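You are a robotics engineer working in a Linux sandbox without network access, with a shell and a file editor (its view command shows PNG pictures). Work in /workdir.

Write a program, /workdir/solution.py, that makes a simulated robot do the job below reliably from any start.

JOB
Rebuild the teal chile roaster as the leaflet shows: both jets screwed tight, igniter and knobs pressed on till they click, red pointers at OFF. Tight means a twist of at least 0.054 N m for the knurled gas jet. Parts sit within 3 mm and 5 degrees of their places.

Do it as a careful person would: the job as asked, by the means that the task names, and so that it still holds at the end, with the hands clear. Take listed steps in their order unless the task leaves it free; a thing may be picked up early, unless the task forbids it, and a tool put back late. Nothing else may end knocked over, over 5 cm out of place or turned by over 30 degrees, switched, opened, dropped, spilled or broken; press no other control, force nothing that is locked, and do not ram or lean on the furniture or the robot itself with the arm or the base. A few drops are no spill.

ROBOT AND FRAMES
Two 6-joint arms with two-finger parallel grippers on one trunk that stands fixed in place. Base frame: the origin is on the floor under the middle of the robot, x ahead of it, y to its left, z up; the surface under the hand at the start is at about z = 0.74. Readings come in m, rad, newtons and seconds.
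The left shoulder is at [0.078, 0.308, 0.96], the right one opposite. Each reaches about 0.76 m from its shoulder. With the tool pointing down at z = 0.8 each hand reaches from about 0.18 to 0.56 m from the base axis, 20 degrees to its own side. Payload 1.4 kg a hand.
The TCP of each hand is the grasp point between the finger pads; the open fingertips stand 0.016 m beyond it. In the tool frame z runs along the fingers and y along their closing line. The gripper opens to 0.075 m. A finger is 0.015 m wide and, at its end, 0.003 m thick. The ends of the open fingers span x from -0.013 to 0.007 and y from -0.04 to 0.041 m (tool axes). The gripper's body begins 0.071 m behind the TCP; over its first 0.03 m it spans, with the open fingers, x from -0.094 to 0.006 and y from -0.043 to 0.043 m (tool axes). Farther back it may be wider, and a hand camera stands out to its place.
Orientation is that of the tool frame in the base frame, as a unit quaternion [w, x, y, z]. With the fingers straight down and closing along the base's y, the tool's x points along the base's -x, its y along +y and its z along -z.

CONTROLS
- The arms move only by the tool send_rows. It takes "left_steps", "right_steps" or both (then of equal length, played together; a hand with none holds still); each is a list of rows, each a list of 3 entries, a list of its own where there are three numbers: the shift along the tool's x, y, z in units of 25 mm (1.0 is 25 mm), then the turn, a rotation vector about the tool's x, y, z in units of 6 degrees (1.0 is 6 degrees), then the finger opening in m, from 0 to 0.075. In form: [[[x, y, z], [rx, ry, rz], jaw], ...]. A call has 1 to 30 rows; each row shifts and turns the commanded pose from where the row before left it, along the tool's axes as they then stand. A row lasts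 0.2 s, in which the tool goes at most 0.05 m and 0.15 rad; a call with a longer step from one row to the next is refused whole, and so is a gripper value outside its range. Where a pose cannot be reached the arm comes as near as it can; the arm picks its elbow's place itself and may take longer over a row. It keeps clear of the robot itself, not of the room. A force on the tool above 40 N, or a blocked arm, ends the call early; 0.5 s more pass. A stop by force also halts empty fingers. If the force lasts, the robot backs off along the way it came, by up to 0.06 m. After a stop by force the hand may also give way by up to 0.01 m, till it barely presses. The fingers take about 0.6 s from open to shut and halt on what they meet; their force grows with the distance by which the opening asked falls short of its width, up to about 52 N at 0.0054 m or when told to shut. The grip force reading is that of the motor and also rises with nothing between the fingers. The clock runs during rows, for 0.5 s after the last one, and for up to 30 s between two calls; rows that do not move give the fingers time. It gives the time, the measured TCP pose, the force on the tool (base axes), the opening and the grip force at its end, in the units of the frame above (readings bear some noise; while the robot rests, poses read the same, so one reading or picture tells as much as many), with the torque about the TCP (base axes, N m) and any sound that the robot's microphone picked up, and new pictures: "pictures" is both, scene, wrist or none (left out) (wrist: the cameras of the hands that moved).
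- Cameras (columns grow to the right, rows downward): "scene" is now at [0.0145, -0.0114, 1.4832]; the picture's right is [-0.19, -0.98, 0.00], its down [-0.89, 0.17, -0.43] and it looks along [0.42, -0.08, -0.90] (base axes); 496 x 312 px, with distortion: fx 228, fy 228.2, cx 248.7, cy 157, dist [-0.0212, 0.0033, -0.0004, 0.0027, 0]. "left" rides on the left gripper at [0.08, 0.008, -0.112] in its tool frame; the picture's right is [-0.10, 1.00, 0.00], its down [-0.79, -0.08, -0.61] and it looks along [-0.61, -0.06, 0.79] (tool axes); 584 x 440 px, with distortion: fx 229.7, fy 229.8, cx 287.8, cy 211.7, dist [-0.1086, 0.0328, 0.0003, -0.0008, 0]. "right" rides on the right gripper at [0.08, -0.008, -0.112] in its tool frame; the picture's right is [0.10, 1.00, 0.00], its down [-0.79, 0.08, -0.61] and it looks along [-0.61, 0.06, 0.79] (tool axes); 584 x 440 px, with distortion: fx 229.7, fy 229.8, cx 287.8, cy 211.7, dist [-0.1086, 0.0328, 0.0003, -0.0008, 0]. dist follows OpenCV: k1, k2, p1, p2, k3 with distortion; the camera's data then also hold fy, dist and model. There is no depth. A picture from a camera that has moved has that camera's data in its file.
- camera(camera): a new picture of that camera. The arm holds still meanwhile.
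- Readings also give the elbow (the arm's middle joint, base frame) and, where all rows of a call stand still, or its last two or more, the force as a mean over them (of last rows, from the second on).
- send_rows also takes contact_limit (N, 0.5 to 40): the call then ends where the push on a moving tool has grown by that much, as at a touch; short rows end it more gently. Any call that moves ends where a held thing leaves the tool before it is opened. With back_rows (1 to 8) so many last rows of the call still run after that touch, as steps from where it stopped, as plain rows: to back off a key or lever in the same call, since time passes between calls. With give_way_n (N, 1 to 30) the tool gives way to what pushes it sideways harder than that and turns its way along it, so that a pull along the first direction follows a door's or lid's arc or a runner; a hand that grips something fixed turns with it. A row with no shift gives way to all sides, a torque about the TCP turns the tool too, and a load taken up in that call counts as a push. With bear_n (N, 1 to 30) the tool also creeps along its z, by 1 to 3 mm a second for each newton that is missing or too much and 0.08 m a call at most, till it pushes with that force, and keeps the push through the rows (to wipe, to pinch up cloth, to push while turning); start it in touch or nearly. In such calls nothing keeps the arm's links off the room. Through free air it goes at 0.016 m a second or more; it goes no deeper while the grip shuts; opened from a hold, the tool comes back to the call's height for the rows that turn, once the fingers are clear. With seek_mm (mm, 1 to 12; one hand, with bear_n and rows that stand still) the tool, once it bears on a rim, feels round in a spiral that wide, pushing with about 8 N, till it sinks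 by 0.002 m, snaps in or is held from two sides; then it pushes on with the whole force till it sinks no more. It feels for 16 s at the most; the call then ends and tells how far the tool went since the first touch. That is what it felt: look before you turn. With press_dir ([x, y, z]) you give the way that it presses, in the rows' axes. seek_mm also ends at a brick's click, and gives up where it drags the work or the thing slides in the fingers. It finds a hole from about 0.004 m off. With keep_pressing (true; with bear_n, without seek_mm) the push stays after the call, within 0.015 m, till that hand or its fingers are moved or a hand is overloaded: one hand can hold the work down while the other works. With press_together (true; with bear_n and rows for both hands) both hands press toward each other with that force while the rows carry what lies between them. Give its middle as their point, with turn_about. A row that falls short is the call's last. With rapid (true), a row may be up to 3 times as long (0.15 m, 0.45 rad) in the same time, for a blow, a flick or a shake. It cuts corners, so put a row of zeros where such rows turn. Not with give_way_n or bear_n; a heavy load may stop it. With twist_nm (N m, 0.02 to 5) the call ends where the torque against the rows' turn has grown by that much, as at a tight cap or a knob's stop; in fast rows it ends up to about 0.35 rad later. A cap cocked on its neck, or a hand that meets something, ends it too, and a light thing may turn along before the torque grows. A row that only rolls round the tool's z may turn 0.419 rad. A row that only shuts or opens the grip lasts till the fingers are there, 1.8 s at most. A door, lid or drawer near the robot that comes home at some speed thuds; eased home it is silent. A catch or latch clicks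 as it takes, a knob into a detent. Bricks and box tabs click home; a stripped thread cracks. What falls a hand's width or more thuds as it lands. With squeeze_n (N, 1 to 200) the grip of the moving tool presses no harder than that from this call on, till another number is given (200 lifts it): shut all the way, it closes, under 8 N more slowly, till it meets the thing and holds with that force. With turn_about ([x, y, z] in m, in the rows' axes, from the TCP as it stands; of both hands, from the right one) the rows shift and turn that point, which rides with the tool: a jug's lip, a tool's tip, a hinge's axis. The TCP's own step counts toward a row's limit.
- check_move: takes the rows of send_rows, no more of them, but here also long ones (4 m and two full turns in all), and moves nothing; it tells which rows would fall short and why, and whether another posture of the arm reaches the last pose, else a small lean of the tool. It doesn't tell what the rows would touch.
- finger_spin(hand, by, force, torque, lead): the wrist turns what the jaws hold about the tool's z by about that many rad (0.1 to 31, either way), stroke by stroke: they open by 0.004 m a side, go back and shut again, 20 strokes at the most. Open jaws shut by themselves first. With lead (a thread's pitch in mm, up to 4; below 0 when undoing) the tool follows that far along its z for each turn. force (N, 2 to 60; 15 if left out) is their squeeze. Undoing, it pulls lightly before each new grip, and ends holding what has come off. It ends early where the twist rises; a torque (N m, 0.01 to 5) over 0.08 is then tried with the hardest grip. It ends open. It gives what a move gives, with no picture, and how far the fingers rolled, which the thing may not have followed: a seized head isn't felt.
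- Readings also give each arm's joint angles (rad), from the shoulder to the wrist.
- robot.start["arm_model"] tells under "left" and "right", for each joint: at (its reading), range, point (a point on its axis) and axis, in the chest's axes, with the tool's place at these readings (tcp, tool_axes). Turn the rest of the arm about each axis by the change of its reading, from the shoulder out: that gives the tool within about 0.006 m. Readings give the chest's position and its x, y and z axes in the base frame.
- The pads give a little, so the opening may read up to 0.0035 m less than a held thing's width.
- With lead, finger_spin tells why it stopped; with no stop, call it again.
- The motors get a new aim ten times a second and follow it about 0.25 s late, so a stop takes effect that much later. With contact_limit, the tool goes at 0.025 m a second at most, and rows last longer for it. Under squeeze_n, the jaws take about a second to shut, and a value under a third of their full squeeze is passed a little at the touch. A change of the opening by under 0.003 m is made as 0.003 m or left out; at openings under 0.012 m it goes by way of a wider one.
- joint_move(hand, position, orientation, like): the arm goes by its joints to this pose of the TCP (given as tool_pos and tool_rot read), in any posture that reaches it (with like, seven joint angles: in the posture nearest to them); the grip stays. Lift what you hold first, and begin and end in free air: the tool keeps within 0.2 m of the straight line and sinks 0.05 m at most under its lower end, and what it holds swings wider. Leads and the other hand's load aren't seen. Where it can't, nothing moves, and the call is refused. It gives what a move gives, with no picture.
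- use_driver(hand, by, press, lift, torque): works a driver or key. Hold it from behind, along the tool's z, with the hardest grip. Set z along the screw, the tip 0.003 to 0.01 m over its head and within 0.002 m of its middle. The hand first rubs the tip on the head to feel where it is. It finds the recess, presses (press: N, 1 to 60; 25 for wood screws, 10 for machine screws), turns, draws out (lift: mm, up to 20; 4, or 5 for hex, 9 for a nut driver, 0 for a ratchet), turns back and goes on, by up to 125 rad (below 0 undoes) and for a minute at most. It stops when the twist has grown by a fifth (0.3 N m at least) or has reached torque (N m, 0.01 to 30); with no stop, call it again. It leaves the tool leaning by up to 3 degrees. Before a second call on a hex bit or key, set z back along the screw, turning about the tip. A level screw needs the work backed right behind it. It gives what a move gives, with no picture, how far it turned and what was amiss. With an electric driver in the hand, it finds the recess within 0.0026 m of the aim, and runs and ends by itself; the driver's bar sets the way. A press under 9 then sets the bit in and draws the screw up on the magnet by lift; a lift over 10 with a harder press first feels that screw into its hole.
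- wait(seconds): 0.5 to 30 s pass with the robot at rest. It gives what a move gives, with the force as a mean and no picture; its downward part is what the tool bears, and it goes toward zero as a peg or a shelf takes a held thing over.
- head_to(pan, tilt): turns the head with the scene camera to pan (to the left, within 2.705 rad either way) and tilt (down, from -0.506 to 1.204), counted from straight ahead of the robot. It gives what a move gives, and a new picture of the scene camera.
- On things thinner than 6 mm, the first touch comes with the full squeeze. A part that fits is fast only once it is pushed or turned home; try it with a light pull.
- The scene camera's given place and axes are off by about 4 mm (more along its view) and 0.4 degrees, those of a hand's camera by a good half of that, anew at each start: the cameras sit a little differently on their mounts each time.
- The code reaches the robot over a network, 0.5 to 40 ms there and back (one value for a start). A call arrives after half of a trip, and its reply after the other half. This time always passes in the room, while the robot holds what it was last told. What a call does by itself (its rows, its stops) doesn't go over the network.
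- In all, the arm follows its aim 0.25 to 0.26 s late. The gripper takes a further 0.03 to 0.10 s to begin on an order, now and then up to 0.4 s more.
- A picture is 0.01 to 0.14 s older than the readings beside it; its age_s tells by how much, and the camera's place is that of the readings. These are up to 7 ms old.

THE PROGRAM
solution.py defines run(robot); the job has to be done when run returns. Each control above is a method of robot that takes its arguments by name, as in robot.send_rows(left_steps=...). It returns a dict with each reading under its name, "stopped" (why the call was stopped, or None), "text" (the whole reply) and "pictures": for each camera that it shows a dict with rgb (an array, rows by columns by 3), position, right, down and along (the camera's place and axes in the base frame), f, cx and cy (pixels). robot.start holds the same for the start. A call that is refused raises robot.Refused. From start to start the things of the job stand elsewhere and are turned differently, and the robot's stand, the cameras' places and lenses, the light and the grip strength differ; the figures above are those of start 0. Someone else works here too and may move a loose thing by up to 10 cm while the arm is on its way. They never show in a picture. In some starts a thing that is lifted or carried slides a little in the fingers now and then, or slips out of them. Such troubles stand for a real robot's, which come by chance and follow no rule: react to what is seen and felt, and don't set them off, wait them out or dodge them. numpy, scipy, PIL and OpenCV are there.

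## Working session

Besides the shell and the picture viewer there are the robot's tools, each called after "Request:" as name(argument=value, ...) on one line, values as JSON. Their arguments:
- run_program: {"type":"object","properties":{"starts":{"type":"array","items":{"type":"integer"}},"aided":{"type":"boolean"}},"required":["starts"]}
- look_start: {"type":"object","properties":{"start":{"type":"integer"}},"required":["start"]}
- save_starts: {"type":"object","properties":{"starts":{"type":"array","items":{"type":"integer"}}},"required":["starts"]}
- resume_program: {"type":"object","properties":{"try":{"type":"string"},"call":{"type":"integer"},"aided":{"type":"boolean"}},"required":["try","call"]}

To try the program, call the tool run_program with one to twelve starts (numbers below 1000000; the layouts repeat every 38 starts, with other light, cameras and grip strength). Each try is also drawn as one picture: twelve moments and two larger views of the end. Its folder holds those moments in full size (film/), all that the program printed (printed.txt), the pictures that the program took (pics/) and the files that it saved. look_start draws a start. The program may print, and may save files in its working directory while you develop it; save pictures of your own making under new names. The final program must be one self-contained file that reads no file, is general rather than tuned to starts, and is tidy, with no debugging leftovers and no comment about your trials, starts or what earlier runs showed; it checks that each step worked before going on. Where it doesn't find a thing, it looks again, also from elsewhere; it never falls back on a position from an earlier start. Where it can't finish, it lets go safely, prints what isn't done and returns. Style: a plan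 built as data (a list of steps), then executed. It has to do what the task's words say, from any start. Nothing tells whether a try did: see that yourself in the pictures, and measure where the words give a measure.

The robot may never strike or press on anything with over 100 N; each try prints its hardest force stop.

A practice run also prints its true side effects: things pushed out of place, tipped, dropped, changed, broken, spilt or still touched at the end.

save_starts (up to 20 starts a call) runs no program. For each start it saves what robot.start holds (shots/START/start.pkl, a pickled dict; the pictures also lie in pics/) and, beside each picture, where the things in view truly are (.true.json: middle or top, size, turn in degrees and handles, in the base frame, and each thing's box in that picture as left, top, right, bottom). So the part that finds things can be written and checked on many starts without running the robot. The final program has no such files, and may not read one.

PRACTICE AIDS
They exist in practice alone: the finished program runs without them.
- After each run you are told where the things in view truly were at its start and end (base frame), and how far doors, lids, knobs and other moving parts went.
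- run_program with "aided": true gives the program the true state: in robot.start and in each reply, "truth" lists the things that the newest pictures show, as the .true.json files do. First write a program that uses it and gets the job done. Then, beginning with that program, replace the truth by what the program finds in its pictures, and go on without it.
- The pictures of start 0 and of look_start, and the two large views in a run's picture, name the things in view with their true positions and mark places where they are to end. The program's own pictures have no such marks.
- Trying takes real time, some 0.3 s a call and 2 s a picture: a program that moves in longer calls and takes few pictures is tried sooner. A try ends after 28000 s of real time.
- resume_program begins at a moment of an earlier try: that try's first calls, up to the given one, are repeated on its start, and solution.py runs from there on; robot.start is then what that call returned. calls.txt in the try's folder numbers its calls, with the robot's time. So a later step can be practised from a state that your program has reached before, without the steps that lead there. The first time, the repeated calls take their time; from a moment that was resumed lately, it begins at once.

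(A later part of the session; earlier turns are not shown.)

```bash
cd /workdir; cat src/10_geometry.py src/20_arm.py src/50_roaster.py src/51_hand.py src/52_models.py src/60_calibration.py
```

```text
import itertools
from contextlib import suppress
from dataclasses import dataclass
from functools import cache, cached_property

import cv2
import numpy as np
from scipy.linalg import block_diag
from scipy.spatial import ConvexHull
from scipy.spatial.transform import Rotation


class Trouble(Exception):
    """A step did not work out."""


class Unseen(Trouble):
    """A thing is out of view."""


class Blocked(Trouble):
    """An arm does not get where it is sent."""


# ---------------------------------------------------------------- geometry
# Lengths are in mm, poses are 4 x 4 matrices, and a twist is a shift and a
# rotation vector in base axes, taken about the pose's own origin.

def frame(p=(0, 0, 0), w=(0, 0, 0)):
    T = np.eye(4)
    T[:3, :3] = cv2.Rodrigues(np.array(w, float))[0]
    T[:3, 3] = p
    return T


def at(x, y, z, yaw=0.0):
    return frame((x, y, z), (0, 0, np.radians(yaw)))


def inv(T):
    return np.linalg.inv(T)


def carry(T, points):
    """Points as one pose, or each of many, carries them."""
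    if T.ndim > 2:
        return points @ T[..., :3, :3].swapaxes(-1, -2) + T[..., None, :3, 3]
    return np.asarray(points, float) @ T[:3, :3].T + T[:3, 3]


def twist(A, B):
    """The twist that takes pose B to pose A."""
    turn = Rotation.from_matrix(A[:3, :3] @ B[:3, :3].T).as_rotvec()
    return np.r_[A[:3, 3] - B[:3, 3], turn]


def nudge(T, d):
    out = frame(w=d[3:]) @ T
    out[..., :3, 3] = T[..., :3, 3] + d[:3]
    return out


def raised(T, height):
    return at(0, 0, height) @ T


def yaw_of(T):
    return np.degrees(np.arctan2(T[1, 0] - T[0, 1], T[0, 0] + T[1, 1]))


def tilt_of(T):
    return np.degrees(np.arccos(np.clip(abs(T[..., 2, 2]), 0, 1)))


def wrap(angle, period=360.0):
    return (angle + period / 2) % period - period / 2


def norm(v):
    return np.linalg.norm(v, axis=-1)


def hand_pose(p, yaw=0.0, lean=0.0):
    """Fingers down at p, turned by yaw, their tips leaning ahead."""
    return at(*p, yaw) @ frame(w=(0, -np.radians(lean), 0)) @ np.diag([-1.0, 1, -1, 1])


# -------------------------------------------------------------- kinematics

SHOULDER = {"left": np.array([60.0, 300, 960]), "right": np.array([60.0, -300, 960])}
LINKS = (0.0, 20.0, 264.0, 252.2, 73.9, 0.0)    # along x, before each joint
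AXES = np.eye(3)[[2, 1, 1, 1, 2, 0]]
FLANGE = frame((166.4, 0, -44), (0, np.pi / 2, 0))
LOW = np.array([-2.0, -3.0, 0.25, -1.29, -1.5, -2.05])
HIGH = np.array([2.0, 0.45, 2.7, 1.77, 1.5, 2.05])
STIFFNESS = np.array([80e3, 80e3, 80e3, 10e3, 10e3, 10e3])    # N mm / rad


def forward(side, q):
    """Tool pose and Jacobian at the joint angles q."""
    T = frame(SHOULDER[side])
    points, axes = [], []
    for link, axis, angle in zip(LINKS, AXES, q):
        T = T @ frame((link, 0, 0), axis * angle)
        points.append(T[:3, 3])
        axes.append(T[:3, :3] @ axis)
    T = T @ FLANGE
    return T, np.vstack([np.cross(axes, T[:3, 3] - points).T, np.transpose(axes)])


def inverse(side, T, least_bend=0.0):
    """Joint angles for one pose or many.

    A pose that would stretch the elbow beyond least_bend is drawn in toward
    the shoulder at the same height."""
    x, z = T[..., :3, 0], T[..., :3, 2]
    w = T[..., :3, 3] - FLANGE[0, 3] * z + FLANGE[2, 3] * x - SHOULDER[side]
    swing = np.arctan2(w[..., 1], w[..., 0])
    out = np.stack([np.cos(swing), np.sin(swing), 0 * swing], -1)
    down = np.arctan2(-z[..., 2], (z * out).sum(-1))
    aside = np.arcsin(np.clip(np.cross(out, z)[..., 2], -1, 1))
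    k = np.sin(down)[..., None] * out + np.cos(down)[..., None] * [0, 0, 1]
    roll = np.arctan2((x * np.cross(k, z)).sum(-1), -(x * k).sum(-1))
    a, b = LINKS[2:4]
    r = norm(w[..., :2]) - LINKS[1] - LINKS[4] * np.cos(down)
    h = w[..., 2] + LINKS[4] * np.sin(down)
    r = np.minimum(r, np.sqrt(np.maximum(a * a + b * b + 2 * a * b * np.cos(least_bend) - h * h, 1)))
    bend = np.arccos(np.clip((r * r + h * h - a * a - b * b) / (2 * a * b), -1, 1))
    lift = -np.arctan2(h, r) - np.arctan2(b * np.sin(bend), a + b * np.cos(bend))
    return np.stack([swing, lift, bend, down - lift - bend, aside, roll], -1)


def skeleton(side, T):
    """Points along the middle of an arm, from its elbow to its gripper, for one pose or many."""
    q = inverse(side, T)
    swing, slopes = q[..., :1], np.cumsum(q[..., 1:4], -1)
    out, drop = (np.cumsum(LINKS[2:5] * share(slopes), -1) for share in (np.cos, np.sin))
    joints = np.stack([(LINKS[1] + out) * np.cos(swing), (LINKS[1] + out) * np.sin(swing), -drop], -1)
    joints = np.concatenate([SHOULDER[side] + joints, carry(T, np.array([(-35, 0, -55)]))], -2)
    return np.concatenate(np.linspace(joints[..., :-1, :], joints[..., 1:, :], 5), -2)


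# ------------------------------------------------------------- the roaster
# Its frame: origin in the middle of the burner on the top face, x toward the
# back, y to the left of someone who stands at the knobs.

STUDS = [(0.0, 22.3), (0.0, -22.3)]
SOCKET = (-75.1, 0.0)
STEMS = [(-139.8, 56.0), (-139.8, -56.0)]
SLOT_ANGLES = (45, 135, 225, 315)


class Roaster:
    name, level, swell = "roaster", 800.0, 0.001
    body = [box(TEAL, (-175, 110), (-125, 125), (-54, -1)),
            box(METAL, (-99, 104), (-118, 118), (-2, -0.7))]
    fittings = ([Tube(METAL, 45, 0, 6.6, 40.2), Tube(METAL, 9.4, 0, 8.7, pose=at(*SOCKET, 0))]
                + [Tube(BRASS, 5.5, 110, 130, pose=at(0, -70, -29) @ ALONG_X)]
                + [Tube(BRASS, 3, 0, 9, pose=at(*p, 0)) for p in STUDS]
                + [Tube(BRASS, 3, 0, 17, pose=at(*p, 0)) for p in STEMS]
                + [box(METAL, (86, 117), (-7.5, 7.5), (0, 16.3), at(0, 0, 0, a))
                   for a in SLOT_ANGLES])
    shape = body + fittings

    def __init__(self):
        """Rows of point, tangent, band, order (1 a step, 2 a line) and sign."""
        def oblong(x0, x1, half, z, step):
            return outline(np.array([(x0, -half, z), (x1, -half, z),
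                                     (x1, half, z), (x0, half, z)]), step)

        plain, dark, paint = (BLACK, 1, 0), (BLACK, 1, 1), (BLACK, 2, -1)
        marks = [(oblong(-99.2, 104.3, 118.1, -0.7, 6), (TEAL, 1, -1)),
                 (circle((0, 0, 6.6), 45.1, 6), plain), (circle((0, 0, 6.6), 40.2, 5), plain),
                 (circle((*SOCKET, 8.7), 2.8, 2), dark), (circle((*SOCKET, 8.7), 9.4, 4), plain)]
        marks += [(carry_edges(at(0, 0, 0, a), oblong(89.6, 113.7, 3.75, 16.3, 3)), dark)
                  for a in SLOT_ANGLES]
        strokes = [(-2.1, 37.6, 7.1, 37.6), (-2.1, 31, 7.1, 31), (-2.1, 26, 7.1, 26),
                   (2.5, 35.8, 2.5, 32.8), (-0.6, -25.5, 5.2, -25.5), (-0.6, -26.5, -0.6, -30.5),
                   (27.9, 0.6, 34.3, 0.6), (34.3, -0.4, 34.3, -3.9),
                   (27.9, -6.4, 34.3, -6.4), (34.3, -7.4, 34.3, -10.9)]
        lettering = np.vstack([segment((a, b, 0), (c, d, 0), 2.5) for a, b, c, d in strokes]
                              + [circle((2.3, -35, 0), 2.9, 3), circle((31.1, 7.1, 0), 3.2, 3)])
        for stem in STEMS:
            marks += [(circle((*stem, 0.3), 6.9, 3), (BRASS, 1, 1)),
                      (carry_edges(at(*stem, 0), lettering), paint)]
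        self.edges = np.vstack([np.c_[rows, np.tile(kind, (len(rows), 1))] for rows, kind in marks])

    def measure(self, shot, pose, reach):
        edges = carry_edges(pose, self.edges)
        edges = edges[shot.sees(edges[:, :3], self.shape, pose, slack=3)]
        if len(edges) < 10:
            raise Unseen("the roaster is out of view")
        pixels, normals = edge_normals(shot, edges)
        band, order, sign = edges[:, 6].astype(int), edges[:, 7:8], edges[:, 8:9]
        profile = edge_profiles(shot, shot.bands, pixels, normals, reach)
        profile = profile[np.arange(len(edges)), :, band]
        response = np.where(order == 1, profile[:, 5:-1] - profile[:, 1:-5],
                            profile[:, 3:-3] - (profile[:, 6:] + profile[:, :-6]) / 2)
        response = np.where(sign == 0, abs(response), response * sign)
        return edges[:, :3], pixels, normals, *best_peaks(response, reach)

    def candidates(self, shot, guess, reach, step, turns, count):
        """The poses around a guess at which the teal in the picture fits best."""
        offsets, poses, scores = grid((0, 0), reach, step).reshape(-1, 3), [], []
        for turn in turns:
            pose = guess @ at(0, 0, 0, turn)
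            points = carry(pose, grid((-32, 0), (216, 180), 12).reshape(-1, 3))
            points = points[shot.sees(points, self.shape, pose, slack=40)]
            if len(points) == 0:
                raise Unseen("the roaster is out of view")
            rays = (points - shot.eye) / norm(points - shot.eye)[:, None]
            depth, colour = cast([(self.body, pose)], shot.eye, rays)
            points[colour != NOTHING] = (shot.eye + rays * depth[:, None])[colour != NOTHING]
            teal, _ = shot.likeness_at(TEAL, points + offsets[:, None])
            scores.append(teal @ np.where(colour == TEAL, 1.0, -0.7) / max(1, (colour == TEAL).sum()))
            poses += [frame(offset) @ pose for offset in offsets]
        scores, poses = np.concatenate(scores), np.array(poses)
        return poses[best_apart(poses[:, :3, 3], scores, 2 * step, count)]


ROASTER = Roaster()


# ------------------------------------------------------------- the gripper

FINGER_FACES = ([(6.5, 16), (-3, 15.5), (-12, 7), (-18, 0), (-34, -20), (6.5, -20)],    # x, z
                [(6.5, -20), (-34, -20), (-60, -40), (-100, -57), (-100, -66), (7, -66)])
HAND_BODY = [box(FINGER, (-100, 7), (-45, 45), (-101, -66)),
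             box(FINGER, (-76, -12), (-32, 32), (-200, -101))]
CAMERA_BODY = [box(FINGER, (62, 93), (-26, 26), (-138, -100))]
HAND_CORNERS = np.array([(x, sign * y, z) for sign in (1, -1) for x, y, z in (
    (5, 22, 16), (-12, 25, 7), (-34, 31, -20), (6, 31, -20), (-60, 36, -40), (-100, 45, -57),
    (7, 45, -66), (-100, 45, -101), (93, 26, -100), (93, 26, -138))])
PADS = at(1.5, 0, 12.5)    # where the fingertips hold small things


def finger_part(face, opening):
    corners = np.array([(x, opening / 2 + y, z) for x, z in face
                        for y in (0, np.interp(-z, (-16, 20, 66), (2.5, 11, 24)))])
    return [Hull(FINGER, corners * (1, sign, 1)) for sign in (1, -1)]


@cache
def hand_shape(opening):
    """The gripper in the tool frame, without its camera."""
    return [solid for face in FINGER_FACES for solid in finger_part(face, opening)] + HAND_BODY


@cache
def hand_points(opening):
    """Points on the two fingertips, and on the rest of the hand."""
    shape = hand_shape(opening)
    return points_on(shape[:2], 5), np.vstack([points_on(shape[2:4], 8), points_on(shape[4:] + CAMERA_BODY, 16)])


def drawn_back(T, height):
    """A hand's pose, or each of many, raised in the plane of its finger pads."""
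    way = (0, 0, 1) - T[..., 2:3, 1] * T[..., :3, 1]
    out = T.copy()
    out[..., :3, 3] += height * way / np.maximum(way[..., 2:], 0.3)
    return out


def pivoted(held, angle, axis=(0, 1, 0)):
    """The pose of a part in the tool frame, after it has turned between the pads."""
    return PADS @ frame(w=np.radians(angle) * np.array(axis)) @ inv(PADS) @ held


def pinch(point, yaw, lean=0.0):
    """The hand pose whose fingertips straddle an upright line and just reach down to a point."""
    rise = 3.5 * np.cos(np.radians(lean)) + 5 * abs(np.sin(np.radians(lean)))
    return hand_pose(np.add(point, (0, 0, rise)), yaw, lean) @ inv(PADS)


class Fingers:
    """The outline of both fingers as their own camera sees it."""

    RIM = np.array([(-34, 0, -25), (-25.1, 0, -12), (-17.8, 0, 0), (-11.6, 0, 7), (-7.2, 0, 12),
                    (-2.9, 0, 15), (4.2, 0.9, 16), (6.2, 2.2, 16), (5, 3.7, 14), (5, 4.8, 8),
                    (5, 6.2, 0), (5, 8.6, -12), (5, 12.2, -20), (5, 16.3, -30), (5, 20.6, -40)])

    swell = 0.001

    def __init__(self, opening):
        rims = [(self.RIM + (0, opening / 2, 0)) * (1, sign, 1) for sign in (1, -1)]
        self.edges = np.vstack([segment(a, b, 2.5) for rim in rims for a, b in zip(rim, rim[1:])])

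    def measure(self, shot, pose, reach):
        edges = carry_edges(pose, self.edges)
        pixels, normals = edge_normals(shot, edges)
        profile = edge_profiles(shot, np.exp(-shot.bands[..., BLACK] / 2), pixels, normals, reach)
        response = 2 * abs(profile[:, 5:-1] - profile[:, 1:-5]) / profile.mean(1, keepdims=True)
        return edges[:, :3], pixels, normals, *best_peaks(response, reach)


# ------------------------------------------------- finding things in pictures

def halo(solid, attitude=np.eye(4)):
    """Points around a solid, where its colour should have ended."""
    points = carry(attitude, solid.points(5))
    low, size = points.min(0), np.ptp(points, axis=0)
    rim = outline(shadow(points) * (1, 1, 0), size.max() / 6)
    margin = 3 + 0.3 * size[2] + 0.05 * size[:2].min()
    return rim[:, :3] + margin * np.cross(rim[:, 3:], (0, 0, 1)) + (0, 0, low[2] + size[2] / 2)


class Model:
    """A shape to look for. Its first solid is the one that tells most."""

    swell = 0.5    # pixels

    def __init__(self, name, shape):
        self.name, self.shape = name, shape
        self.cores = {}
        for colour in dict.fromkeys(solid.colour for solid in shape):
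            points = np.vstack([solid.core() for solid in shape if solid.colour == colour])
            self.cores[colour] = np.random.default_rng(0).permutation(points)[:60]

    def measure(self, shot, pose, reach):
        """Points on the outline, and how far and how clearly the picture shows it beside them."""
        eye, own, others = carry(inv(pose), shot.eye), [(self.shape, pose)], shot.others(self.shape)
        step = 2.5 * norm(eye) / shot.focal[0]
        edges = carry_edges(pose, np.vstack([solid.edges(eye, step) for solid in self.shape]))
        edges = edges[shot.sees(edges[:, :3], self.shape, pose, slack=0.2)]
        if len(edges) < 6:
            raise Unseen(f"the {self.name} is out of view")
        pixels, normals = edge_normals(shot, edges)
        left, right = (cast(own, shot.eye, shot.rays(pixels + k * normals))[1] for k in (1, -1))
        outward, inside = normals * np.where(left < right, -1, 1)[:, None], np.minimum(left, right)
        behind = cast(own + others, shot.eye, shot.rays(pixels + 2 * outward))[1]
        keep = (left != right) & ~((inside == BLACK) & np.isin(behind, (BLACK, FINGER)))
        if keep.sum() < 6:
            raise Unseen(f"the {self.name} is hidden")
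        edges, pixels, outward, inside, behind = (a[keep] for a in (edges, pixels, outward, inside, behind))
        profile = edge_profiles(shot, shot.bands, pixels, outward, reach)
        rise = profile[:, 5:-1] - profile[:, 1:-5]
        response = np.where(behind < inside, 1, -1)[:, None] * rise[np.arange(len(edges)), :,
                                                                     np.minimum(inside, behind)]
        return edges[:, :3], pixels, outward, *best_peaks(response + 0.3 * abs(rise[..., BLACK]), reach)

    def likeness(self, shot, attitude, places=np.zeros((1, 3))):
        """How well the colours in a picture suit this attitude at each of many places."""
        def share(colour, points):
            like, seen = shot.likeness_at(colour, places[:, None] + points)
            return like.sum(1) / np.maximum(seen.sum(1), 0.6 * len(points))

        first, *others = (share(colour, carry(attitude, points))
                          for colour, points in self.cores.items())
        return first + 0.3 * sum(others) - share(self.shape[0].colour, halo(self.shape[0], attitude))

    def guesses(self, shot, attitudes, places, count):
        """The likeliest poses among these attitudes at these places."""
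        colour, poses, scores = self.shape[0].colour, [], []
        for attitude in attitudes:
            probes = places[:, None] + carry(attitude, self.cores[colour][:8])
            likely = places[shot.likeness_at(colour, probes)[0].mean(1) > 0.25]
            if len(likely):
                scores.append(self.likeness(shot, attitude, likely))
                poses.append(attitude + np.pad(likely[..., None], ((0, 0), (0, 1), (3, 0))))
        if not poses:
            return []
        scores, poses = np.concatenate(scores), np.concatenate(poses)
        apart = 4 + 0.15 * np.ptp(self.cores[colour], axis=0).max()
        return [poses[k] for k in best_apart(poses[:, :3, 3], scores, apart, count) if scores[k] > 0.4]


class Landmark(Model):
    """A wooden thing that lies on the table and helps to calibrate the arms."""

    level = TABLE

    def candidates(self, shot, guess, reach, step, turns, count):
        places = grid(guess[:2, 3], reach, step).reshape(-1, 3) + (0, 0, TABLE)
        return self.guesses(shot, [at(0, 0, 0, yaw_of(guess) + a) for a in turns], places, count)


BOARD_TOP = 6.0
BOARD = Landmark("board", [box(WOOD, (-150, 150), (-137.5, 137.5), (0, BOARD_TOP))])
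STAND = Landmark("stand", [box(WOOD, (-42.5, 42.5), (-135, 135), (0, 22))])
# Other people's things lie to the left of the board: low ones first, then tall ones.
KEEP_OUT = [box(WOOD, (-190, 250), (141, 400), (0, 45)), box(WOOD, (-190, 250), (177, 400), (0, 195))]


# ------------------------------------------------------------- calibration

LANDMARKS = (ROASTER, BOARD, STAND)


class Calibration:
    """A Kalman filter over the errors of both arms' readings and the landmarks' places.

    An arm's errors are joint offsets, a shift of its base, a shift and a turn of
    its tool, and a local rest that fades as the arm moves on."""

    LOCAL = np.r_[0.9, 0.9, 0.9, np.radians([0.4, 0.4, 0.2])]
    ARM = np.r_[np.radians([0.5, 0.5, 0.7, 3.5, 2.2, 2.8]), 4, 4, 5, 2, 2, 4, [0.007] * 3, LOCAL]
    STATES = dict(zip(("left", "right", *LANDMARKS), np.split(np.arange(51), (21, 42, 45, 48))))

    def __init__(self):
        self.state, self.covariance, self.last_q = np.zeros(51), np.zeros((51, 51)), {}
        for side in SHOULDER:
            # In the usual working posture, the base's shift makes up for the offsets.
            factors = np.eye(21)
            factors[6:9, :6] = -forward(side, np.array([0, -0.9, 1.2, 1.27, 0, 0]))[1][:3]
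            factors *= self.ARM
            self.covariance[np.ix_(*[self.STATES[side]] * 2)] = factors @ factors.T

    def place(self, landmark):
        x, y, yaw = self.state[self.STATES[landmark]]
        return at(x, y, landmark.level, np.degrees(yaw))

    def put(self, landmark, pose, shift, turn):
        """Start again from this pose of a landmark, good to so many mm and degrees."""
        states = self.STATES[landmark]
        self.state[states] = *pose[:2, 3], np.radians(yaw_of(pose))
        self.covariance[states, :] = self.covariance[:, states] = 0
        self.doubt(landmark, shift, turn)

    def doubt(self, landmark, shift, turn):
        states = self.STATES[landmark]
        self.covariance[states, states] += np.array([shift, shift, np.radians(turn)]) ** 2

    def errors(self, side):
        offsets, shift, tool, local = np.split(self.state[self.STATES[side]], (6, 9, 15))
        return offsets, frame(tool[:3], tool[3:]), local + np.r_[shift, 0, 0, 0]

    def pose(self, side, q):
        """Where the hand truly is at these readings of the joints."""
        offsets, tool, rest = self.errors(side)
        return nudge(forward(side, q + offsets)[0] @ tool, rest)

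    def angles(self, side, poses, least_bend):
        offsets, tool, rest = self.errors(side)
        return inverse(side, nudge(poses, -rest) @ inv(tool), least_bend) - offsets

    def moved_to(self, side, q):
        """Let the local error fade. A nearly straight arm's readings count for little."""
        keep = np.exp(-norm(q - self.last_q.get(side, q + 9)) / 0.5)
        local = self.STATES[side][-6:]
        self.state[local] *= keep
        self.covariance[local, :] *= keep
        self.covariance[:, local] *= keep
        size = self.LOCAL * (1 + np.array([8, 8, 8, 2, 2, 2]) * ramp(q[2], 0.85, 0.25) ** 2)
        self.covariance[local, local] += (1 - keep ** 2) * size ** 2
        self.last_q[side] = q

    def sensitivity(self, side, q, point, landmark=None):
        """How the twist by which a thing at this point seems off depends on the state."""
        T, J = forward(side, q + self.errors(side)[0])
        lever = np.eye(6)
        lever[:3, 3:] = np.cross(np.eye(3), point - T[:3, 3]).T
        H = np.zeros((6, 51))
        H[:, self.STATES[side]] = -lever @ np.hstack(
            [J, np.eye(6, 3), np.kron(np.eye(2), T[:3, :3]), np.eye(6)])
        if landmark:
            H[[0, 1, 5], self.STATES[landmark]] = 1
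        return H

    def spread(self, H):
        return H @ self.covariance @ H.T + spread(0.3, 0.3, 0.1, 0.1)

    def update(self, H, seen, information):
        """Take in the twist by which a landmark seemed off its expected pose."""
        noise = inv(information + 1e-3 * inv(self.spread(H))) + spread(0.1, 0.1, 0.03, 0.03)
        gain = self.covariance @ H.T @ inv(H @ self.covariance @ H.T + noise)
        self.state += gain @ seen
        self.covariance -= gain @ H @ self.covariance
        self.covariance = (self.covariance + self.covariance.T) / 2
```

```bash
cd /workdir; cat src/30_solids.py src/40_vision.py src/05_dev.py; cat tools/dr.py; ls tools; cat tools/build.py
```

```text
# ------------------------------------------------------------------ solids
# A shape is a list of tubes and convex hulls, and a body is a shape and its pose.
# Each solid gives its edges as rows of (point, tangent), points on its surface
# and in its core, its footprint, and the distance at which rays enter it.

def segment(a, b, step):
    a, b = np.array(a, float), np.array(b, float)
    count = max(1, round(norm(b - a) / step))
    share = (np.arange(count)[:, None] + 0.5) / count
    return np.hstack([a + share * (b - a), np.tile((b - a) / norm(b - a), (count, 1))])


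def circle(centre, radius, step):
    count = max(8, round(2 * np.pi * radius / step))
    a = (np.arange(count) + 0.5) * 2 * np.pi / count
    c, s, zero = np.cos(a), np.sin(a), 0 * a
    return np.hstack([centre + radius * np.c_[c, s, zero], np.c_[-s, c, zero]])


def outline(corners, step):
    return np.vstack([segment(a, b, step) for a, b in zip(corners, np.roll(corners, -1, 0))])


def carry_edges(T, edges):
    return np.hstack([carry(T, edges[:, :3]), edges[:, 3:6] @ T[:3, :3].T, edges[:, 6:]])


def shadow(points):
    return points[ConvexHull(points[:, :2]).vertices]


class Tube:
    def __init__(self, colour, outer, z0, z1, inner=0.0, pose=np.eye(4)):
        self.colour, self.outer, self.inner = colour, outer, inner
        self.z0, self.z1, self.pose, self.back = z0, z1, pose, inv(pose)

    def rims(self, step):
        return [circle((0, 0, z), r, step) for r in (self.outer, self.inner) if r
                for z in (self.z0, self.z1)]

    def points(self, step):
        return carry(self.pose, np.vstack(self.rims(step))[:, :3])

    def core(self):
        radius = (self.outer + self.inner) / 2
        heights = np.interp([0.25, 0.5, 0.75], (0, 1), (self.z0, self.z1))
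        return carry(self.pose, np.vstack([circle((0, 0, z), radius, 10) for z in heights])[:, :3])

    def footprint(self, pose):
        """The outline from above, and that of the hole if there is one."""
        rims = [carry(pose @ self.pose, rim[:, :3]) for rim in self.rims(3)]
        return [shadow(np.vstack(rims[:2]))] + rims[3:]

    def edges(self, eye, step):
        eye = carry(self.back, eye)
        edges = self.rims(step)
        if norm(eye[:2]) > self.outer:
            half = np.arccos(self.outer / norm(eye[:2]))
            for a in np.arctan2(eye[1], eye[0]) + np.array([half, -half]):
                x, y = self.outer * np.cos(a), self.outer * np.sin(a)
                edges.append(segment((x, y, self.z0), (x, y, self.z1), step))
        return carry_edges(self.pose, np.vstack(edges))

    def entry(self, eye, rays):
        o, d = carry(self.back, eye), rays @ self.back[:3, :3].T + 1e-9
        a, b = (d[:, :2] ** 2).sum(1), d[:, :2] @ o[:2]

        def within(radius):
            half = np.sqrt(np.maximum(b * b - a * (o[:2] @ o[:2] - radius ** 2), 0))
            return (-b - half) / a, (-b + half) / a

        t0, t1 = (self.z0 - o[2]) / d[:, 2], (self.z1 - o[2]) / d[:, 2]
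        enter, leave = within(self.outer)
        enter = np.maximum(enter, np.minimum(t0, t1))
        leave = np.minimum(leave, np.maximum(t0, t1))
        bore_in, bore_out = within(self.inner)
        enter = np.where((enter > bore_in) & (enter < bore_out), bore_out, enter)
        return np.where((enter < leave) & (enter > 0), enter, np.inf)


class Hull:
    def __init__(self, colour, corners):
        self.colour = colour
        hull = ConvexHull(corners)
        self.planes = np.unique(hull.equations.round(6), axis=0)
        self.creases = [hull.points[np.delete(face, k)]
                        for i, face in enumerate(hull.simplices)
                        for k, j in enumerate(hull.neighbors[i])
                        if i < j and hull.equations[i, :3] @ hull.equations[j, :3] < 0.999]
        self.corners = hull.points[hull.vertices]

    def points(self, step):
        lines = [segment(a, b, step)[:, :3] for a, b in itertools.combinations(self.corners, 2)
                 if (self.planes @ np.r_[(a + b) / 2, 1]).max() > -0.01]
        points = np.vstack([self.corners, *lines])
        _, kept = np.unique((points / step).round(), axis=0, return_index=True)
        return np.vstack([self.corners, points[kept]])

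    def core(self):
        middle = self.corners.mean(0)
        points = self.points(np.ptp(self.corners, axis=0).max() / 4) - middle
        return np.vstack([middle + 0.4 * points[::2], middle + 0.85 * points])

    def footprint(self, pose):
        return [shadow(carry(pose, self.corners))]

    def edges(self, eye, step):
        return np.vstack([segment(a, b, step) for a, b in self.creases])

    def entry(self, eye, rays):
        rate = rays @ self.planes[:, :3].T + 1e-12
        t = -(self.planes[:, :3] @ eye + self.planes[:, 3]) / rate
        enter = np.where(rate < 0, t, -np.inf).max(1)
        leave = np.where(rate > 0, t, np.inf).min(1)
        return np.where((enter < leave) & (enter > 0), enter, np.inf)


def box(colour, xs, ys, zs, pose=np.eye(4)):
    return Hull(colour, carry(pose, list(itertools.product(xs, ys, zs))))


def cone(colour, *rims):
    """A solid between circles around the z axis, each given by its radius and height."""
    return Hull(colour, np.vstack([circle((0, 0, z), r, r / 2)[:, :3] for r, z in rims]))


ALONG_X = frame(w=(0, np.pi / 2, 0))    # the pose of a tube that lies along x


def points_on(shape, step):
    return np.vstack([solid.points(step) for solid in shape])


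def cast(bodies, eye, rays):
    """Distance and colour of what each ray meets first among these bodies."""
    depth, colour = np.full(len(rays), np.inf), np.full(len(rays), NOTHING)
    for shape, pose in bodies:
        origin, local = carry(inv(pose), eye), rays @ pose[:3, :3]
        for solid in shape:
            t = solid.entry(origin, local)
            colour[t < depth] = solid.colour
            depth = np.minimum(depth, t)
    return depth, colour


def paint(image, outlines, value, corner, step=1.0):
    """Fill a footprint in an image whose rows run along x and columns along y."""
    cells = [((points[:, :2] - corner) / step * 16)[:, ::-1].round().astype(np.int32)
             for points in outlines]
    return cv2.fillPoly(image, cells, value, shift=4)


TABLE = 740.0


class Relief:
    """The height of everything known, on a grid of one mm."""

    CORNER, SIZE = np.array([0, -800]), np.array([1000, 1600])

    def __init__(self, bodies):
        self.maps = {0: np.full(self.SIZE, TABLE, np.float32)}
        layers = [(carry(pose, solid.points(30))[:, 2].max(), solid.footprint(pose))
                  for shape, pose in bodies for solid in shape]
        for top, outlines in sorted(layers, key=lambda layer: layer[0]):
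            paint(self.maps[0], outlines, max(TABLE, top), self.CORNER)

    def height(self, points, margin=0):
        """The greatest height within a margin around each point."""
        if margin not in self.maps:
            kernel = cv2.getStructuringElement(cv2.MORPH_ELLIPSE if margin < 10 else cv2.MORPH_RECT,
                                               (2 * margin + 1,) * 2)
            self.maps[margin] = cv2.dilate(self.maps[0], kernel)
        cells = np.clip(points[..., :2] - self.CORNER + 0.5, 0, self.SIZE - 1).astype(int)
        return self.maps[margin][cells[..., 0], cells[..., 1]]

    def clearance(self, poses, points, margin):
        """By how much the points stay above everything, at one pose or at each of many."""
        points = carry(poses, points)
        return (points[..., 2] - self.height(points, margin)).min(-1)


# ------------------------------------------------------------------ vision

# Colours of solids. Where two meet, the edge is told by the first of them.
RED, BRASS, WHITE, BLACK, METAL, TEAL, WOOD, FINGER, NOTHING = range(9)
TABLE_GREEN = np.array([106, 128, 110], np.float32)


def ramp(x, low, high):
    return np.clip((x - low) / (high - low), 0, 1)


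def camera_pose(picture):
    T = frame(1000 * np.array(picture["position"]))
    axes = np.transpose([picture["right"], picture["down"], picture["along"]])
    T[:3, :3] = Rotation.from_matrix(axes).as_matrix()
    return T


class Shot:
    """A picture, its camera's pose, and the known bodies that may hide things in it."""

    def __init__(self, picture, pose, bodies=()):
        self.rgb, self.pose, self.bodies = picture["rgb"], pose, list(bodies)
        self.focal = np.array([picture["f"], picture.get("fy", picture["f"])])
        self.centre = np.array([picture["cx"], picture["cy"]])
        self.dist = np.array(picture.get("dist", np.zeros(5)), float)
        self.bands, self.likeness = colour_maps(self.rgb)
        self.landmarks = []    # those that were made out in it

    @property
    def eye(self):
        return self.pose[:3, 3]

    def project(self, points):
        Y = (np.asarray(points, float) - self.eye) @ self.pose[:3, :3]
        depth = np.maximum(Y[..., 2], 0.3 * norm(Y))
        x, y = Y[..., 0] / depth, Y[..., 1] / depth
        r2 = x * x + y * y
        k1, k2, p1, p2, k3 = self.dist
        gain = 1 + r2 * (k1 + r2 * (k2 + r2 * k3))
        u = x * gain + 2 * p1 * x * y + p2 * (r2 + 2 * x * x)
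        v = y * gain + 2 * p2 * x * y + p1 * (r2 + 2 * y * y)
        return np.stack([u, v], -1) * self.focal + self.centre

    def rays(self, pixels):
        flat = ((np.asarray(pixels, float) - self.centre) / self.focal).reshape(-1, 1, 2)
        flat = cv2.undistortPoints(flat, np.eye(3), self.dist)[:, 0]
        rays = np.c_[flat, np.ones(len(flat))] @ self.pose[:3, :3].T
        return rays / norm(rays)[:, None]

    def inside(self, pixels, border=3):
        size = np.array(self.rgb.shape[1::-1])
        return ((pixels >= border) & (pixels < size - border)).all(-1)

    def sample(self, image, pixels):
        """Values of an image at a two-dimensional array of pixel positions."""
        return np.concatenate([cv2.remap(image, np.float32(pixels[k:k + 30000]), None, cv2.INTER_LINEAR,
                                         borderMode=cv2.BORDER_REPLICATE)
                               for k in range(0, len(pixels), 30000)])

    def others(self, shape):
        return [body for body in self.bodies if body[0] is not shape]

    def sees(self, points, shape, pose=None, slack=1.0):
        """Which points on a shape lie in the picture, unhidden. Given its pose, it hides some itself."""
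        bodies = self.others(shape) + ([] if pose is None else [(shape, pose)])
        rays = points - self.eye
        depth, _ = cast(bodies, self.eye, rays / norm(rays)[:, None])
        return self.inside(self.project(points)) & (depth > norm(rays) - slack)

    @cached_property
    def unhidden(self):
        """An image that is 1 where the hand is out of the way."""
        pixels = np.mgrid[2:self.rgb.shape[1]:4, 2:self.rgb.shape[0]:4].T
        _, colour = cast(self.bodies[:1], self.eye, self.rays(pixels))
        free = cv2.erode(np.float32(colour != FINGER).reshape(pixels.shape[:2]), np.ones((3, 3)))
        return cv2.resize(free, self.rgb.shape[1::-1])

    def blank(self, bodies):
        """Take the colours of known bodies out, so that nothing else is found in them."""
        for shape, pose in bodies:
            for solid in shape:
                rim = cv2.convexHull(np.int32(self.project(carry(pose, solid.points(10))).round()))
                cv2.fillConvexPoly(self.likeness[solid.colour], rim, 0)
                cv2.polylines(self.likeness[solid.colour], [rim], True, 0, 4)

    def likeness_at(self, colour, points):
        """How like a colour a two-dimensional array of points looks, and which are in view."""
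        pixels = self.project(points)
        seen = self.sample(self.unhidden, pixels) * self.inside(pixels)
        return self.sample(self.likeness[colour], pixels) * seen, seen


def colour_maps(rgb):
    """For each colour, a band in which it stands out and each pixel's likeness to it."""
    rgb = cv2.GaussianBlur(rgb.astype(np.float32), (0, 0), 0.7)
    r, g, b = cv2.split(rgb)
    table = rgb[(g > 1.1 * r) & (g < 1.5 * r) & (g > 1.02 * b)]
    r, g, b = cv2.split(rgb * TABLE_GREEN / np.median([*table[::20], *[TABLE_GREEN] * 50], 0))
    level = (r + g + b) / 3 + 12
    red, yellow = (r - g) / level, (r + 0.5 * g - 1.5 * b) / (1.5 * level)
    teal, light, pale = (g + b - 2 * r) / (2 * level), np.log(level / 127), np.log((b + 12) / 122)
    tint = np.hypot(2 * red, yellow)
    bands = {RED: red / 2, BRASS: yellow, WHITE: pale, BLACK: -light, METAL: -tint,
             TEAL: teal, WOOD: red}
    grey = ramp(red, -0.125, -0.07) * ramp(tint, 0.42, 0.28)
    likeness = {RED: ramp(red, 0.3, 0.6), BRASS: ramp(yellow, 0.52, 0.68),
                WHITE: grey * ramp(tint, 0.33, 0.22) * ramp(light, -0.5, -0.1),
                BLACK: grey * ramp(light, -0.3, -0.6),
                METAL: grey * ramp(light, -0.9, -0.5), TEAL: ramp(teal, 0.35, 0.55),
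                WOOD: ramp(red, 0.03, 0.12)}
    return np.dstack([bands[colour] for colour in range(FINGER)]), likeness


def edge_normals(shot, edges):
    """Pixel positions of edge points, and unit vectors toward the edges' left."""
    pixels = shot.project(edges[:, :3])
    along = shot.project(edges[:, :3] + 0.1 * edges[:, 3:6]) - pixels
    along /= norm(along)[:, None] + 1e-12
    return pixels, np.c_[along[:, 1], -along[:, 0]]


def edge_profiles(shot, image, pixels, normals, reach):
    """The image across each edge point, in half pixels, smoothed along the edge."""
    steps = np.arange(-reach - 2, reach + 2.01, 0.5)
    across = pixels[:, None] + steps[:, None] * normals[:, None]
    along = 0.8 * np.c_[-normals[:, 1], normals[:, 0]][:, None]
    return sum(shot.sample(image, across + k * along) for k in (-1, 0, 1)) / 3


def best_peaks(response, reach):
    """Offset in pixels and weight of the best peak near the middle of each row."""
    steps = 0.5 * (np.arange(response.shape[1]) - (response.shape[1] - 1) / 2)
    middle = response[:, 1:-1]
    peaks = (middle >= response[:, :-2]) & (middle > response[:, 2:])
    merit = np.where(peaks, middle * np.exp(-(steps[1:-1] / reach) ** 2), 0)
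    rows, best = np.arange(len(response)), merit.argmax(1) + 1
    before, peak, after = (response[rows, best + k] for k in (-1, 0, 1))
    found = merit.max(1) > 0
    offset = steps[best] + 0.25 * (before - after) / np.minimum(before - 2 * peak + after, -1e-9)
    return np.where(found, offset, 0), np.where(found, ramp(peak, 0, 0.15) ** 2, 0)


@dataclass
class Fit:
    pose: np.ndarray
    score: float           # the share of the model's edges that were found in place
    count: int             # how many of its edge points were in view
    information: np.ndarray


def fit_edges(shot, model, guess, spread, reaches, start=None):
    """Move a model from a guess, or from another start, until its edges lie on the picture's.

    spread is the covariance of the guess, and reaches are the distances in
    pixels over which edges are looked for, round by round. Blur may swell or
    shrink the whole outline a little, which is fitted along with the pose."""
    pose, prior = guess if start is None else start, block_diag(inv(spread), model.swell ** -2)
    for reach in reaches:
        try:
            points, pixels, normals, offset, weight = model.measure(shot, pose, reach)
        except Unseen:
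            return Fit(guess, 0.0, 0, 0 * spread)
        shifts = np.stack([((shot.project(points + 0.1 * e) - pixels) * normals).sum(1) / 0.1
                           for e in np.eye(3)], 1)
        J = np.c_[shifts, np.cross(points - pose[:3, 3], shifts), np.ones(len(points))]
        step, pull = np.zeros(7), prior @ np.r_[twist(pose, guess), 0]
        for k in range(6):
            scale = max(0.6, 0.6 * reach * 0.7 ** k)
            robust = weight / (1 + ((offset - J @ step) / scale) ** 2) ** 2
            information = J.T @ (J * robust[:, None])
            step = np.linalg.solve(information + prior, J.T @ (robust * offset) - pull)
        pose = nudge(pose, step[:6])
    score = weight[abs(offset - J @ step) < 1].sum() / max(20, len(weight))
    information -= np.outer(information[6], information[6]) / (information + prior)[6, 6]
    return Fit(pose, score, len(weight), information[:6, :6])


def spread(shift, height, tilt, turn):
    """Covariance of a pose from its deviations in mm and degrees."""
    return np.diag(np.r_[shift, shift, height, np.radians([tilt, tilt, turn])] ** 2)


def grid(centre, reach, step):
    """Points at height zero, in rows along x and columns along y."""
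    xs, ys = (np.arange(-r, r + 1e-6, s) for r, s in np.broadcast(np.broadcast_to(reach, 2), step))
    return np.dstack(np.meshgrid(centre[0] + xs, centre[1] + ys, 0.0, indexing="ij"))


def best_apart(places, scores, apart, count):
    """Indices of the best scores whose places lie apart from each other."""
    scores, chosen = scores.copy(), []
    while len(chosen) < count and scores.max() > -np.inf:
        chosen.append(scores.argmax())
        scores[norm(places - places[chosen[-1]]) < apart] = -np.inf
    return chosen


def note(*a, **k):
    pass


"""logging harness around core.run for practice runs"""
import sys; sys.path.insert(0,'/workdir/tools')
from dv import *
import dv, core, traceback
LOG=[None]; BENCH=[None]; T0=time.time()
def say(*a):
    print(f'#{REC[0].n} t{REC[0].t:.0f}',*a,file=LOG[0],flush=True)
DEADLINE=[1e9]; CAP=[None]
class Overtime(Exception): pass
class Rec2(Rec):
    def __getattr__(s,name):
        if name.startswith('_'): raise AttributeError(name)
        if name=='Refused': return s._r.Refused
        def f(**k):
            if s.t>DEADLINE[0]: DEADLINE[0]=1e9; raise Overtime()
            try: r=getattr(s._r,name)(**k)
            except s._r.Refused as e: s.n+=1; say('REFUSED',name,str(e)[:300]); raise
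            s.n+=1; s.log.append((name,{a:b for a,b in k.items() if 'steps' not in a},{a:b for a,b in r.items() if a not in('pictures','text')})); s.t=r.get('time_s',s.t)
            if r.get('truth') is not None and r.get('pictures'): s.truth=r['truth']
            extra=' | '.join(l for l in r['text'].split('\n') if l.strip() and not l.startswith(('left_','right_','chest','time_s','head pan','left joints','right joints','stops so far')))
            if extra and name not in('camera','head_to') or r.get('stopped'): say('   **',name,extra[:300])
            return r
        return f
NAMES={getattr(core,v).name:k for k,v in KINDNAMES.items()}
def middle(kind): return np.r_[((kind.surface.min(0)+kind.surface.max(0))/2)[:2],HEIGHT[kind.name]/2]
def versus(kind,pose):
    c=carry(pose,middle(kind)); ts=[t for t in REC[0].truth if t['name']==NAMES[kind.name]]
    if not ts: return ''
    t=min(ts,key=lambda t:norm(1000*np.array(t['centre'])-c)); p=1000*np.array(t['centre'])
    out='| err %s'%(c-p)
    R=[x for x in REC[0].truth if x['name']=='chile roaster']
    if R:
        R=true_roaster(R); l=carry(inv(R),p)
        if abs(l[0]+32)<150 and abs(l[1])<130: out+=' rel %s true %s'%(carry(inv(BENCH[0].roaster),c)-l,l-(0,0,middle(kind)[2]))
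    out+=' tilt %.0f'%t['tilt']
    if kind.symmetry!=ROUND: out+=' dyaw %.1f'%wrap(yaw_of(pose)-yaw_of(part_pose(t)),180)
    return out
def show(x):
    return fmt(x) if isinstance(x,np.ndarray) and x.shape==(4,4) else fmtw(x) if isinstance(x,np.ndarray) and x.shape==(6,) else '%.2f'%x if isinstance(x,float) else x
PICS={}
def keep(tag,shot,pose):
    rec=REC[0]
    if id(shot.rgb) not in PICS: PICS[id(shot.rgb)]=(shot.rgb,cv2.imencode('.jpg',shot.rgb,[cv2.IMWRITE_JPEG_QUALITY,97,cv2.IMWRITE_JPEG_SAMPLING_FACTOR,cv2.IMWRITE_JPEG_SAMPLING_FACTOR_444])[1])
    rec.notes.append(dict(tag=tag,n=rec.n,jpg=PICS[id(shot.rgb)][1],pic=dict(f=shot.focal[0],fy=shot.focal[1],cx=shot.centre[0],cy=shot.centre[1],dist=shot.dist),cam=shot.pose.copy(),
        bodies=[(shape_name(s),p) for s,p in shot.bodies],pose=pose,truth=rec.truth,roaster=BENCH[0].roaster,width=[a.width for a in BENCH[0].arms]))
    for k in list(PICS)[:-3]: del PICS[k]
def shape_name(s):
    if s is CAMERA_BODY: return 'camera'
    for m in (*KINDS,*LANDMARKS):
        if m.shape is s: return m.name
    return next(w for w in range(-5,82) if hand_shape(w) is s)
def named(n): return CAMERA_BODY if n=='camera' else hand_shape(n) if isinstance(n,int) else next(m for m in (*KINDS,*LANDMARKS) if m.name==n).shape
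def reshot(n): return Shot(dict(n['pic'],rgb=cv2.imdecode(n['jpg'],1)),n['cam'],[(named(s),p) for s,p in n['bodies']])
def _note(tag,*a):
    if len(a)>=3 and isinstance(a[2],Fit):
        shot,model,fit=a[:3]
        if fit.pose is None: return say(tag,'none')
        if tag.startswith('sight') and (fit.count<60 or (model is not ROASTER and fit.score<0.42)): return
        if tag.startswith('stock') and fit.score<0.3: return
        extra=versus(model,fit.pose) if isinstance(model,Kind) else ''
        R=[x for x in REC[0].truth if x['name']=='chile roaster']
        if model is ROASTER and R: extra='| err '+fmtw(twist(BENCH[0].roaster,true_roaster(R)))
        say(tag,*([] if tag.startswith('sight') else [fmt(fit.pose)]),'s%.2f n%d'%(fit.score,fit.count),*map(show,a[3:]),extra); keep(tag,shot,fit.pose)
    elif tag in('poised','lowered'):
        b,arm,station,x=a; say(tag,fmtw(twist(inv(b.roaster)@arm.pose@arm.held,station)),show(x),'w%.1f'%arm.width,'bend %.2f'%arm.q[2])
    else: say(tag,*map(show,a))
core.note=_note
_Bench=core.Bench
def go(robot,body=None,state=None):
    LOG[0]=open('log.txt','w')
    class B(_Bench):
        def __new__(cls,r):
            if state:
                b=pickle.load(open(glob.glob('/workdir/runs/'+state)[0],'rb')); b.robot._r=robot; REC[0]=b.robot
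            else: b=_Bench(r)
            BENCH[0]=b; return b
    REC[0]=Rec2(robot); core.Bench=B
    persist=core.persist
    def logged(bench,work,*a):
        say('=====',work.__name__,*[s.name for s in a],'real %.0f cpu %.0f'%(time.time()-T0,time.process_time())); DEADLINE[0]=REC[0].t+CAP[0] if CAP[0] else 1e9; return persist(bench,work,*a)
    core.persist=logged
    try:
        if body: body(B(REC[0]))
        else: core.run(REC[0])
    except Exception: traceback.print_exc(); traceback.print_exc(file=LOG[0])
    finally:
        say('end real %.0f cpu %.0f'%(time.time()-T0,time.process_time())); pickle.dump(REC[0].notes,open('notes.pkl','wb')); pickle.dump(REC[0].log[1:],open('log.pkl','wb'))
HEIGHT={'gas jet':16,'igniter':32,'burner body':43,'large flame ring':14,'large flame cover':12,'small flame ring':14,'small flame cover':14,'pan support':77,'gas knob':28,'roasting screen':36}
def truly(step):
    k=step.kind; m=middle(k).copy(); m[2]=HEIGHT[k.name]/2; R=[x for x in REC[0].truth if x['name']=='chile roaster']
    ts=[t for t in REC[0].truth if t['name']==NAMES[k.name]]
    if not R or not ts: return None
    offs=[(carry(inv(true_roaster(R)),1000*np.array(t['centre']))-carry(step.seat,m),t['tilt']) for t in ts]
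    return min(offs,key=lambda o:norm(o[0]))
_confirm=core.confirm
OVERRULE=[False]
def confirm2(bench,arm,step,part):
    try: _confirm(bench,arm,step,part); ok=True
    except Trouble as e: ok=False; err=e
    t=truly(step)
    if t is not None:
        good=norm(t[0][:2])<3.3 and abs(t[0][2])<2.5 and t[1]<5
        say('verdict',ok,good,t[0],t[1])
        if good and not ok and OVERRULE[0]:
            if part in bench.loose: bench.loose.remove(part)
            bench.fitted.append(step); return
    if not ok: raise err
core.confirm=confirm2
def steps(ks):
    def body(b):
        for work in (get_bearings,bring_roaster,Bench.survey_parts): core.persist(b,work)
        for k in ks:
            try:
                core.persist(b,seat_part,PLAN[k])
                if PLAN[k].fasten: core.persist(b,PLAN[k].fasten,PLAN[k])
            except (Trouble,Overtime) as e:
                say('TROUBLE GIVEN UP',repr(e))
                if isinstance(e,Overtime): core.recover(b,e)
                try: core.persist(b,stand_back)
                except (Trouble,Overtime) as e: say('TROUBLE STUCK',repr(e)); return
                if 2<k<8 or k<2:
                    pass
        core.persist(b,stand_back)
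    return body
__pycache__
b32_1.pkl
b32_11.pkl
b32_12.pkl
b32_17.pkl
b32_4.pkl
b32_6.pkl
b32_7.pkl
b32_9.pkl
build.py
bundle.py
bundle2.py
core.py
d32.pkl
dev.py
dims.py
dr.py
drops.py
dv.py
ed.py
eng.py
err1.py
err2.py
ev.py
fake.py
fing.py
geo1.pkl
geo1.py
geo2.pkl
geo2.py
h_full.py
hier.py
hist.py
lg.py
mkset.py
mont.py
nv.py
oor.py
pm.py
pr.sh
raw.py
set32.pkl
sw33_1.pkl
sw33_6.pkl
sweep.py
t_det.py
t_insp.py
t_load.py
t_over.py
t_plan.py
t_scr.py
t_slide.py
t_watch.py
t_yaw.py
tv.py
vis.py
import glob,sys
src=''.join(open(f).read() for f in sorted(glob.glob('/workdir/src/*.py')))
open('/workdir/tools/core.py','w').write(src)
if 'final' in sys.argv: open('/workdir/solution.py','w').write(src.rstrip()+'\n')
print(src.count('\n'),'lines')
```

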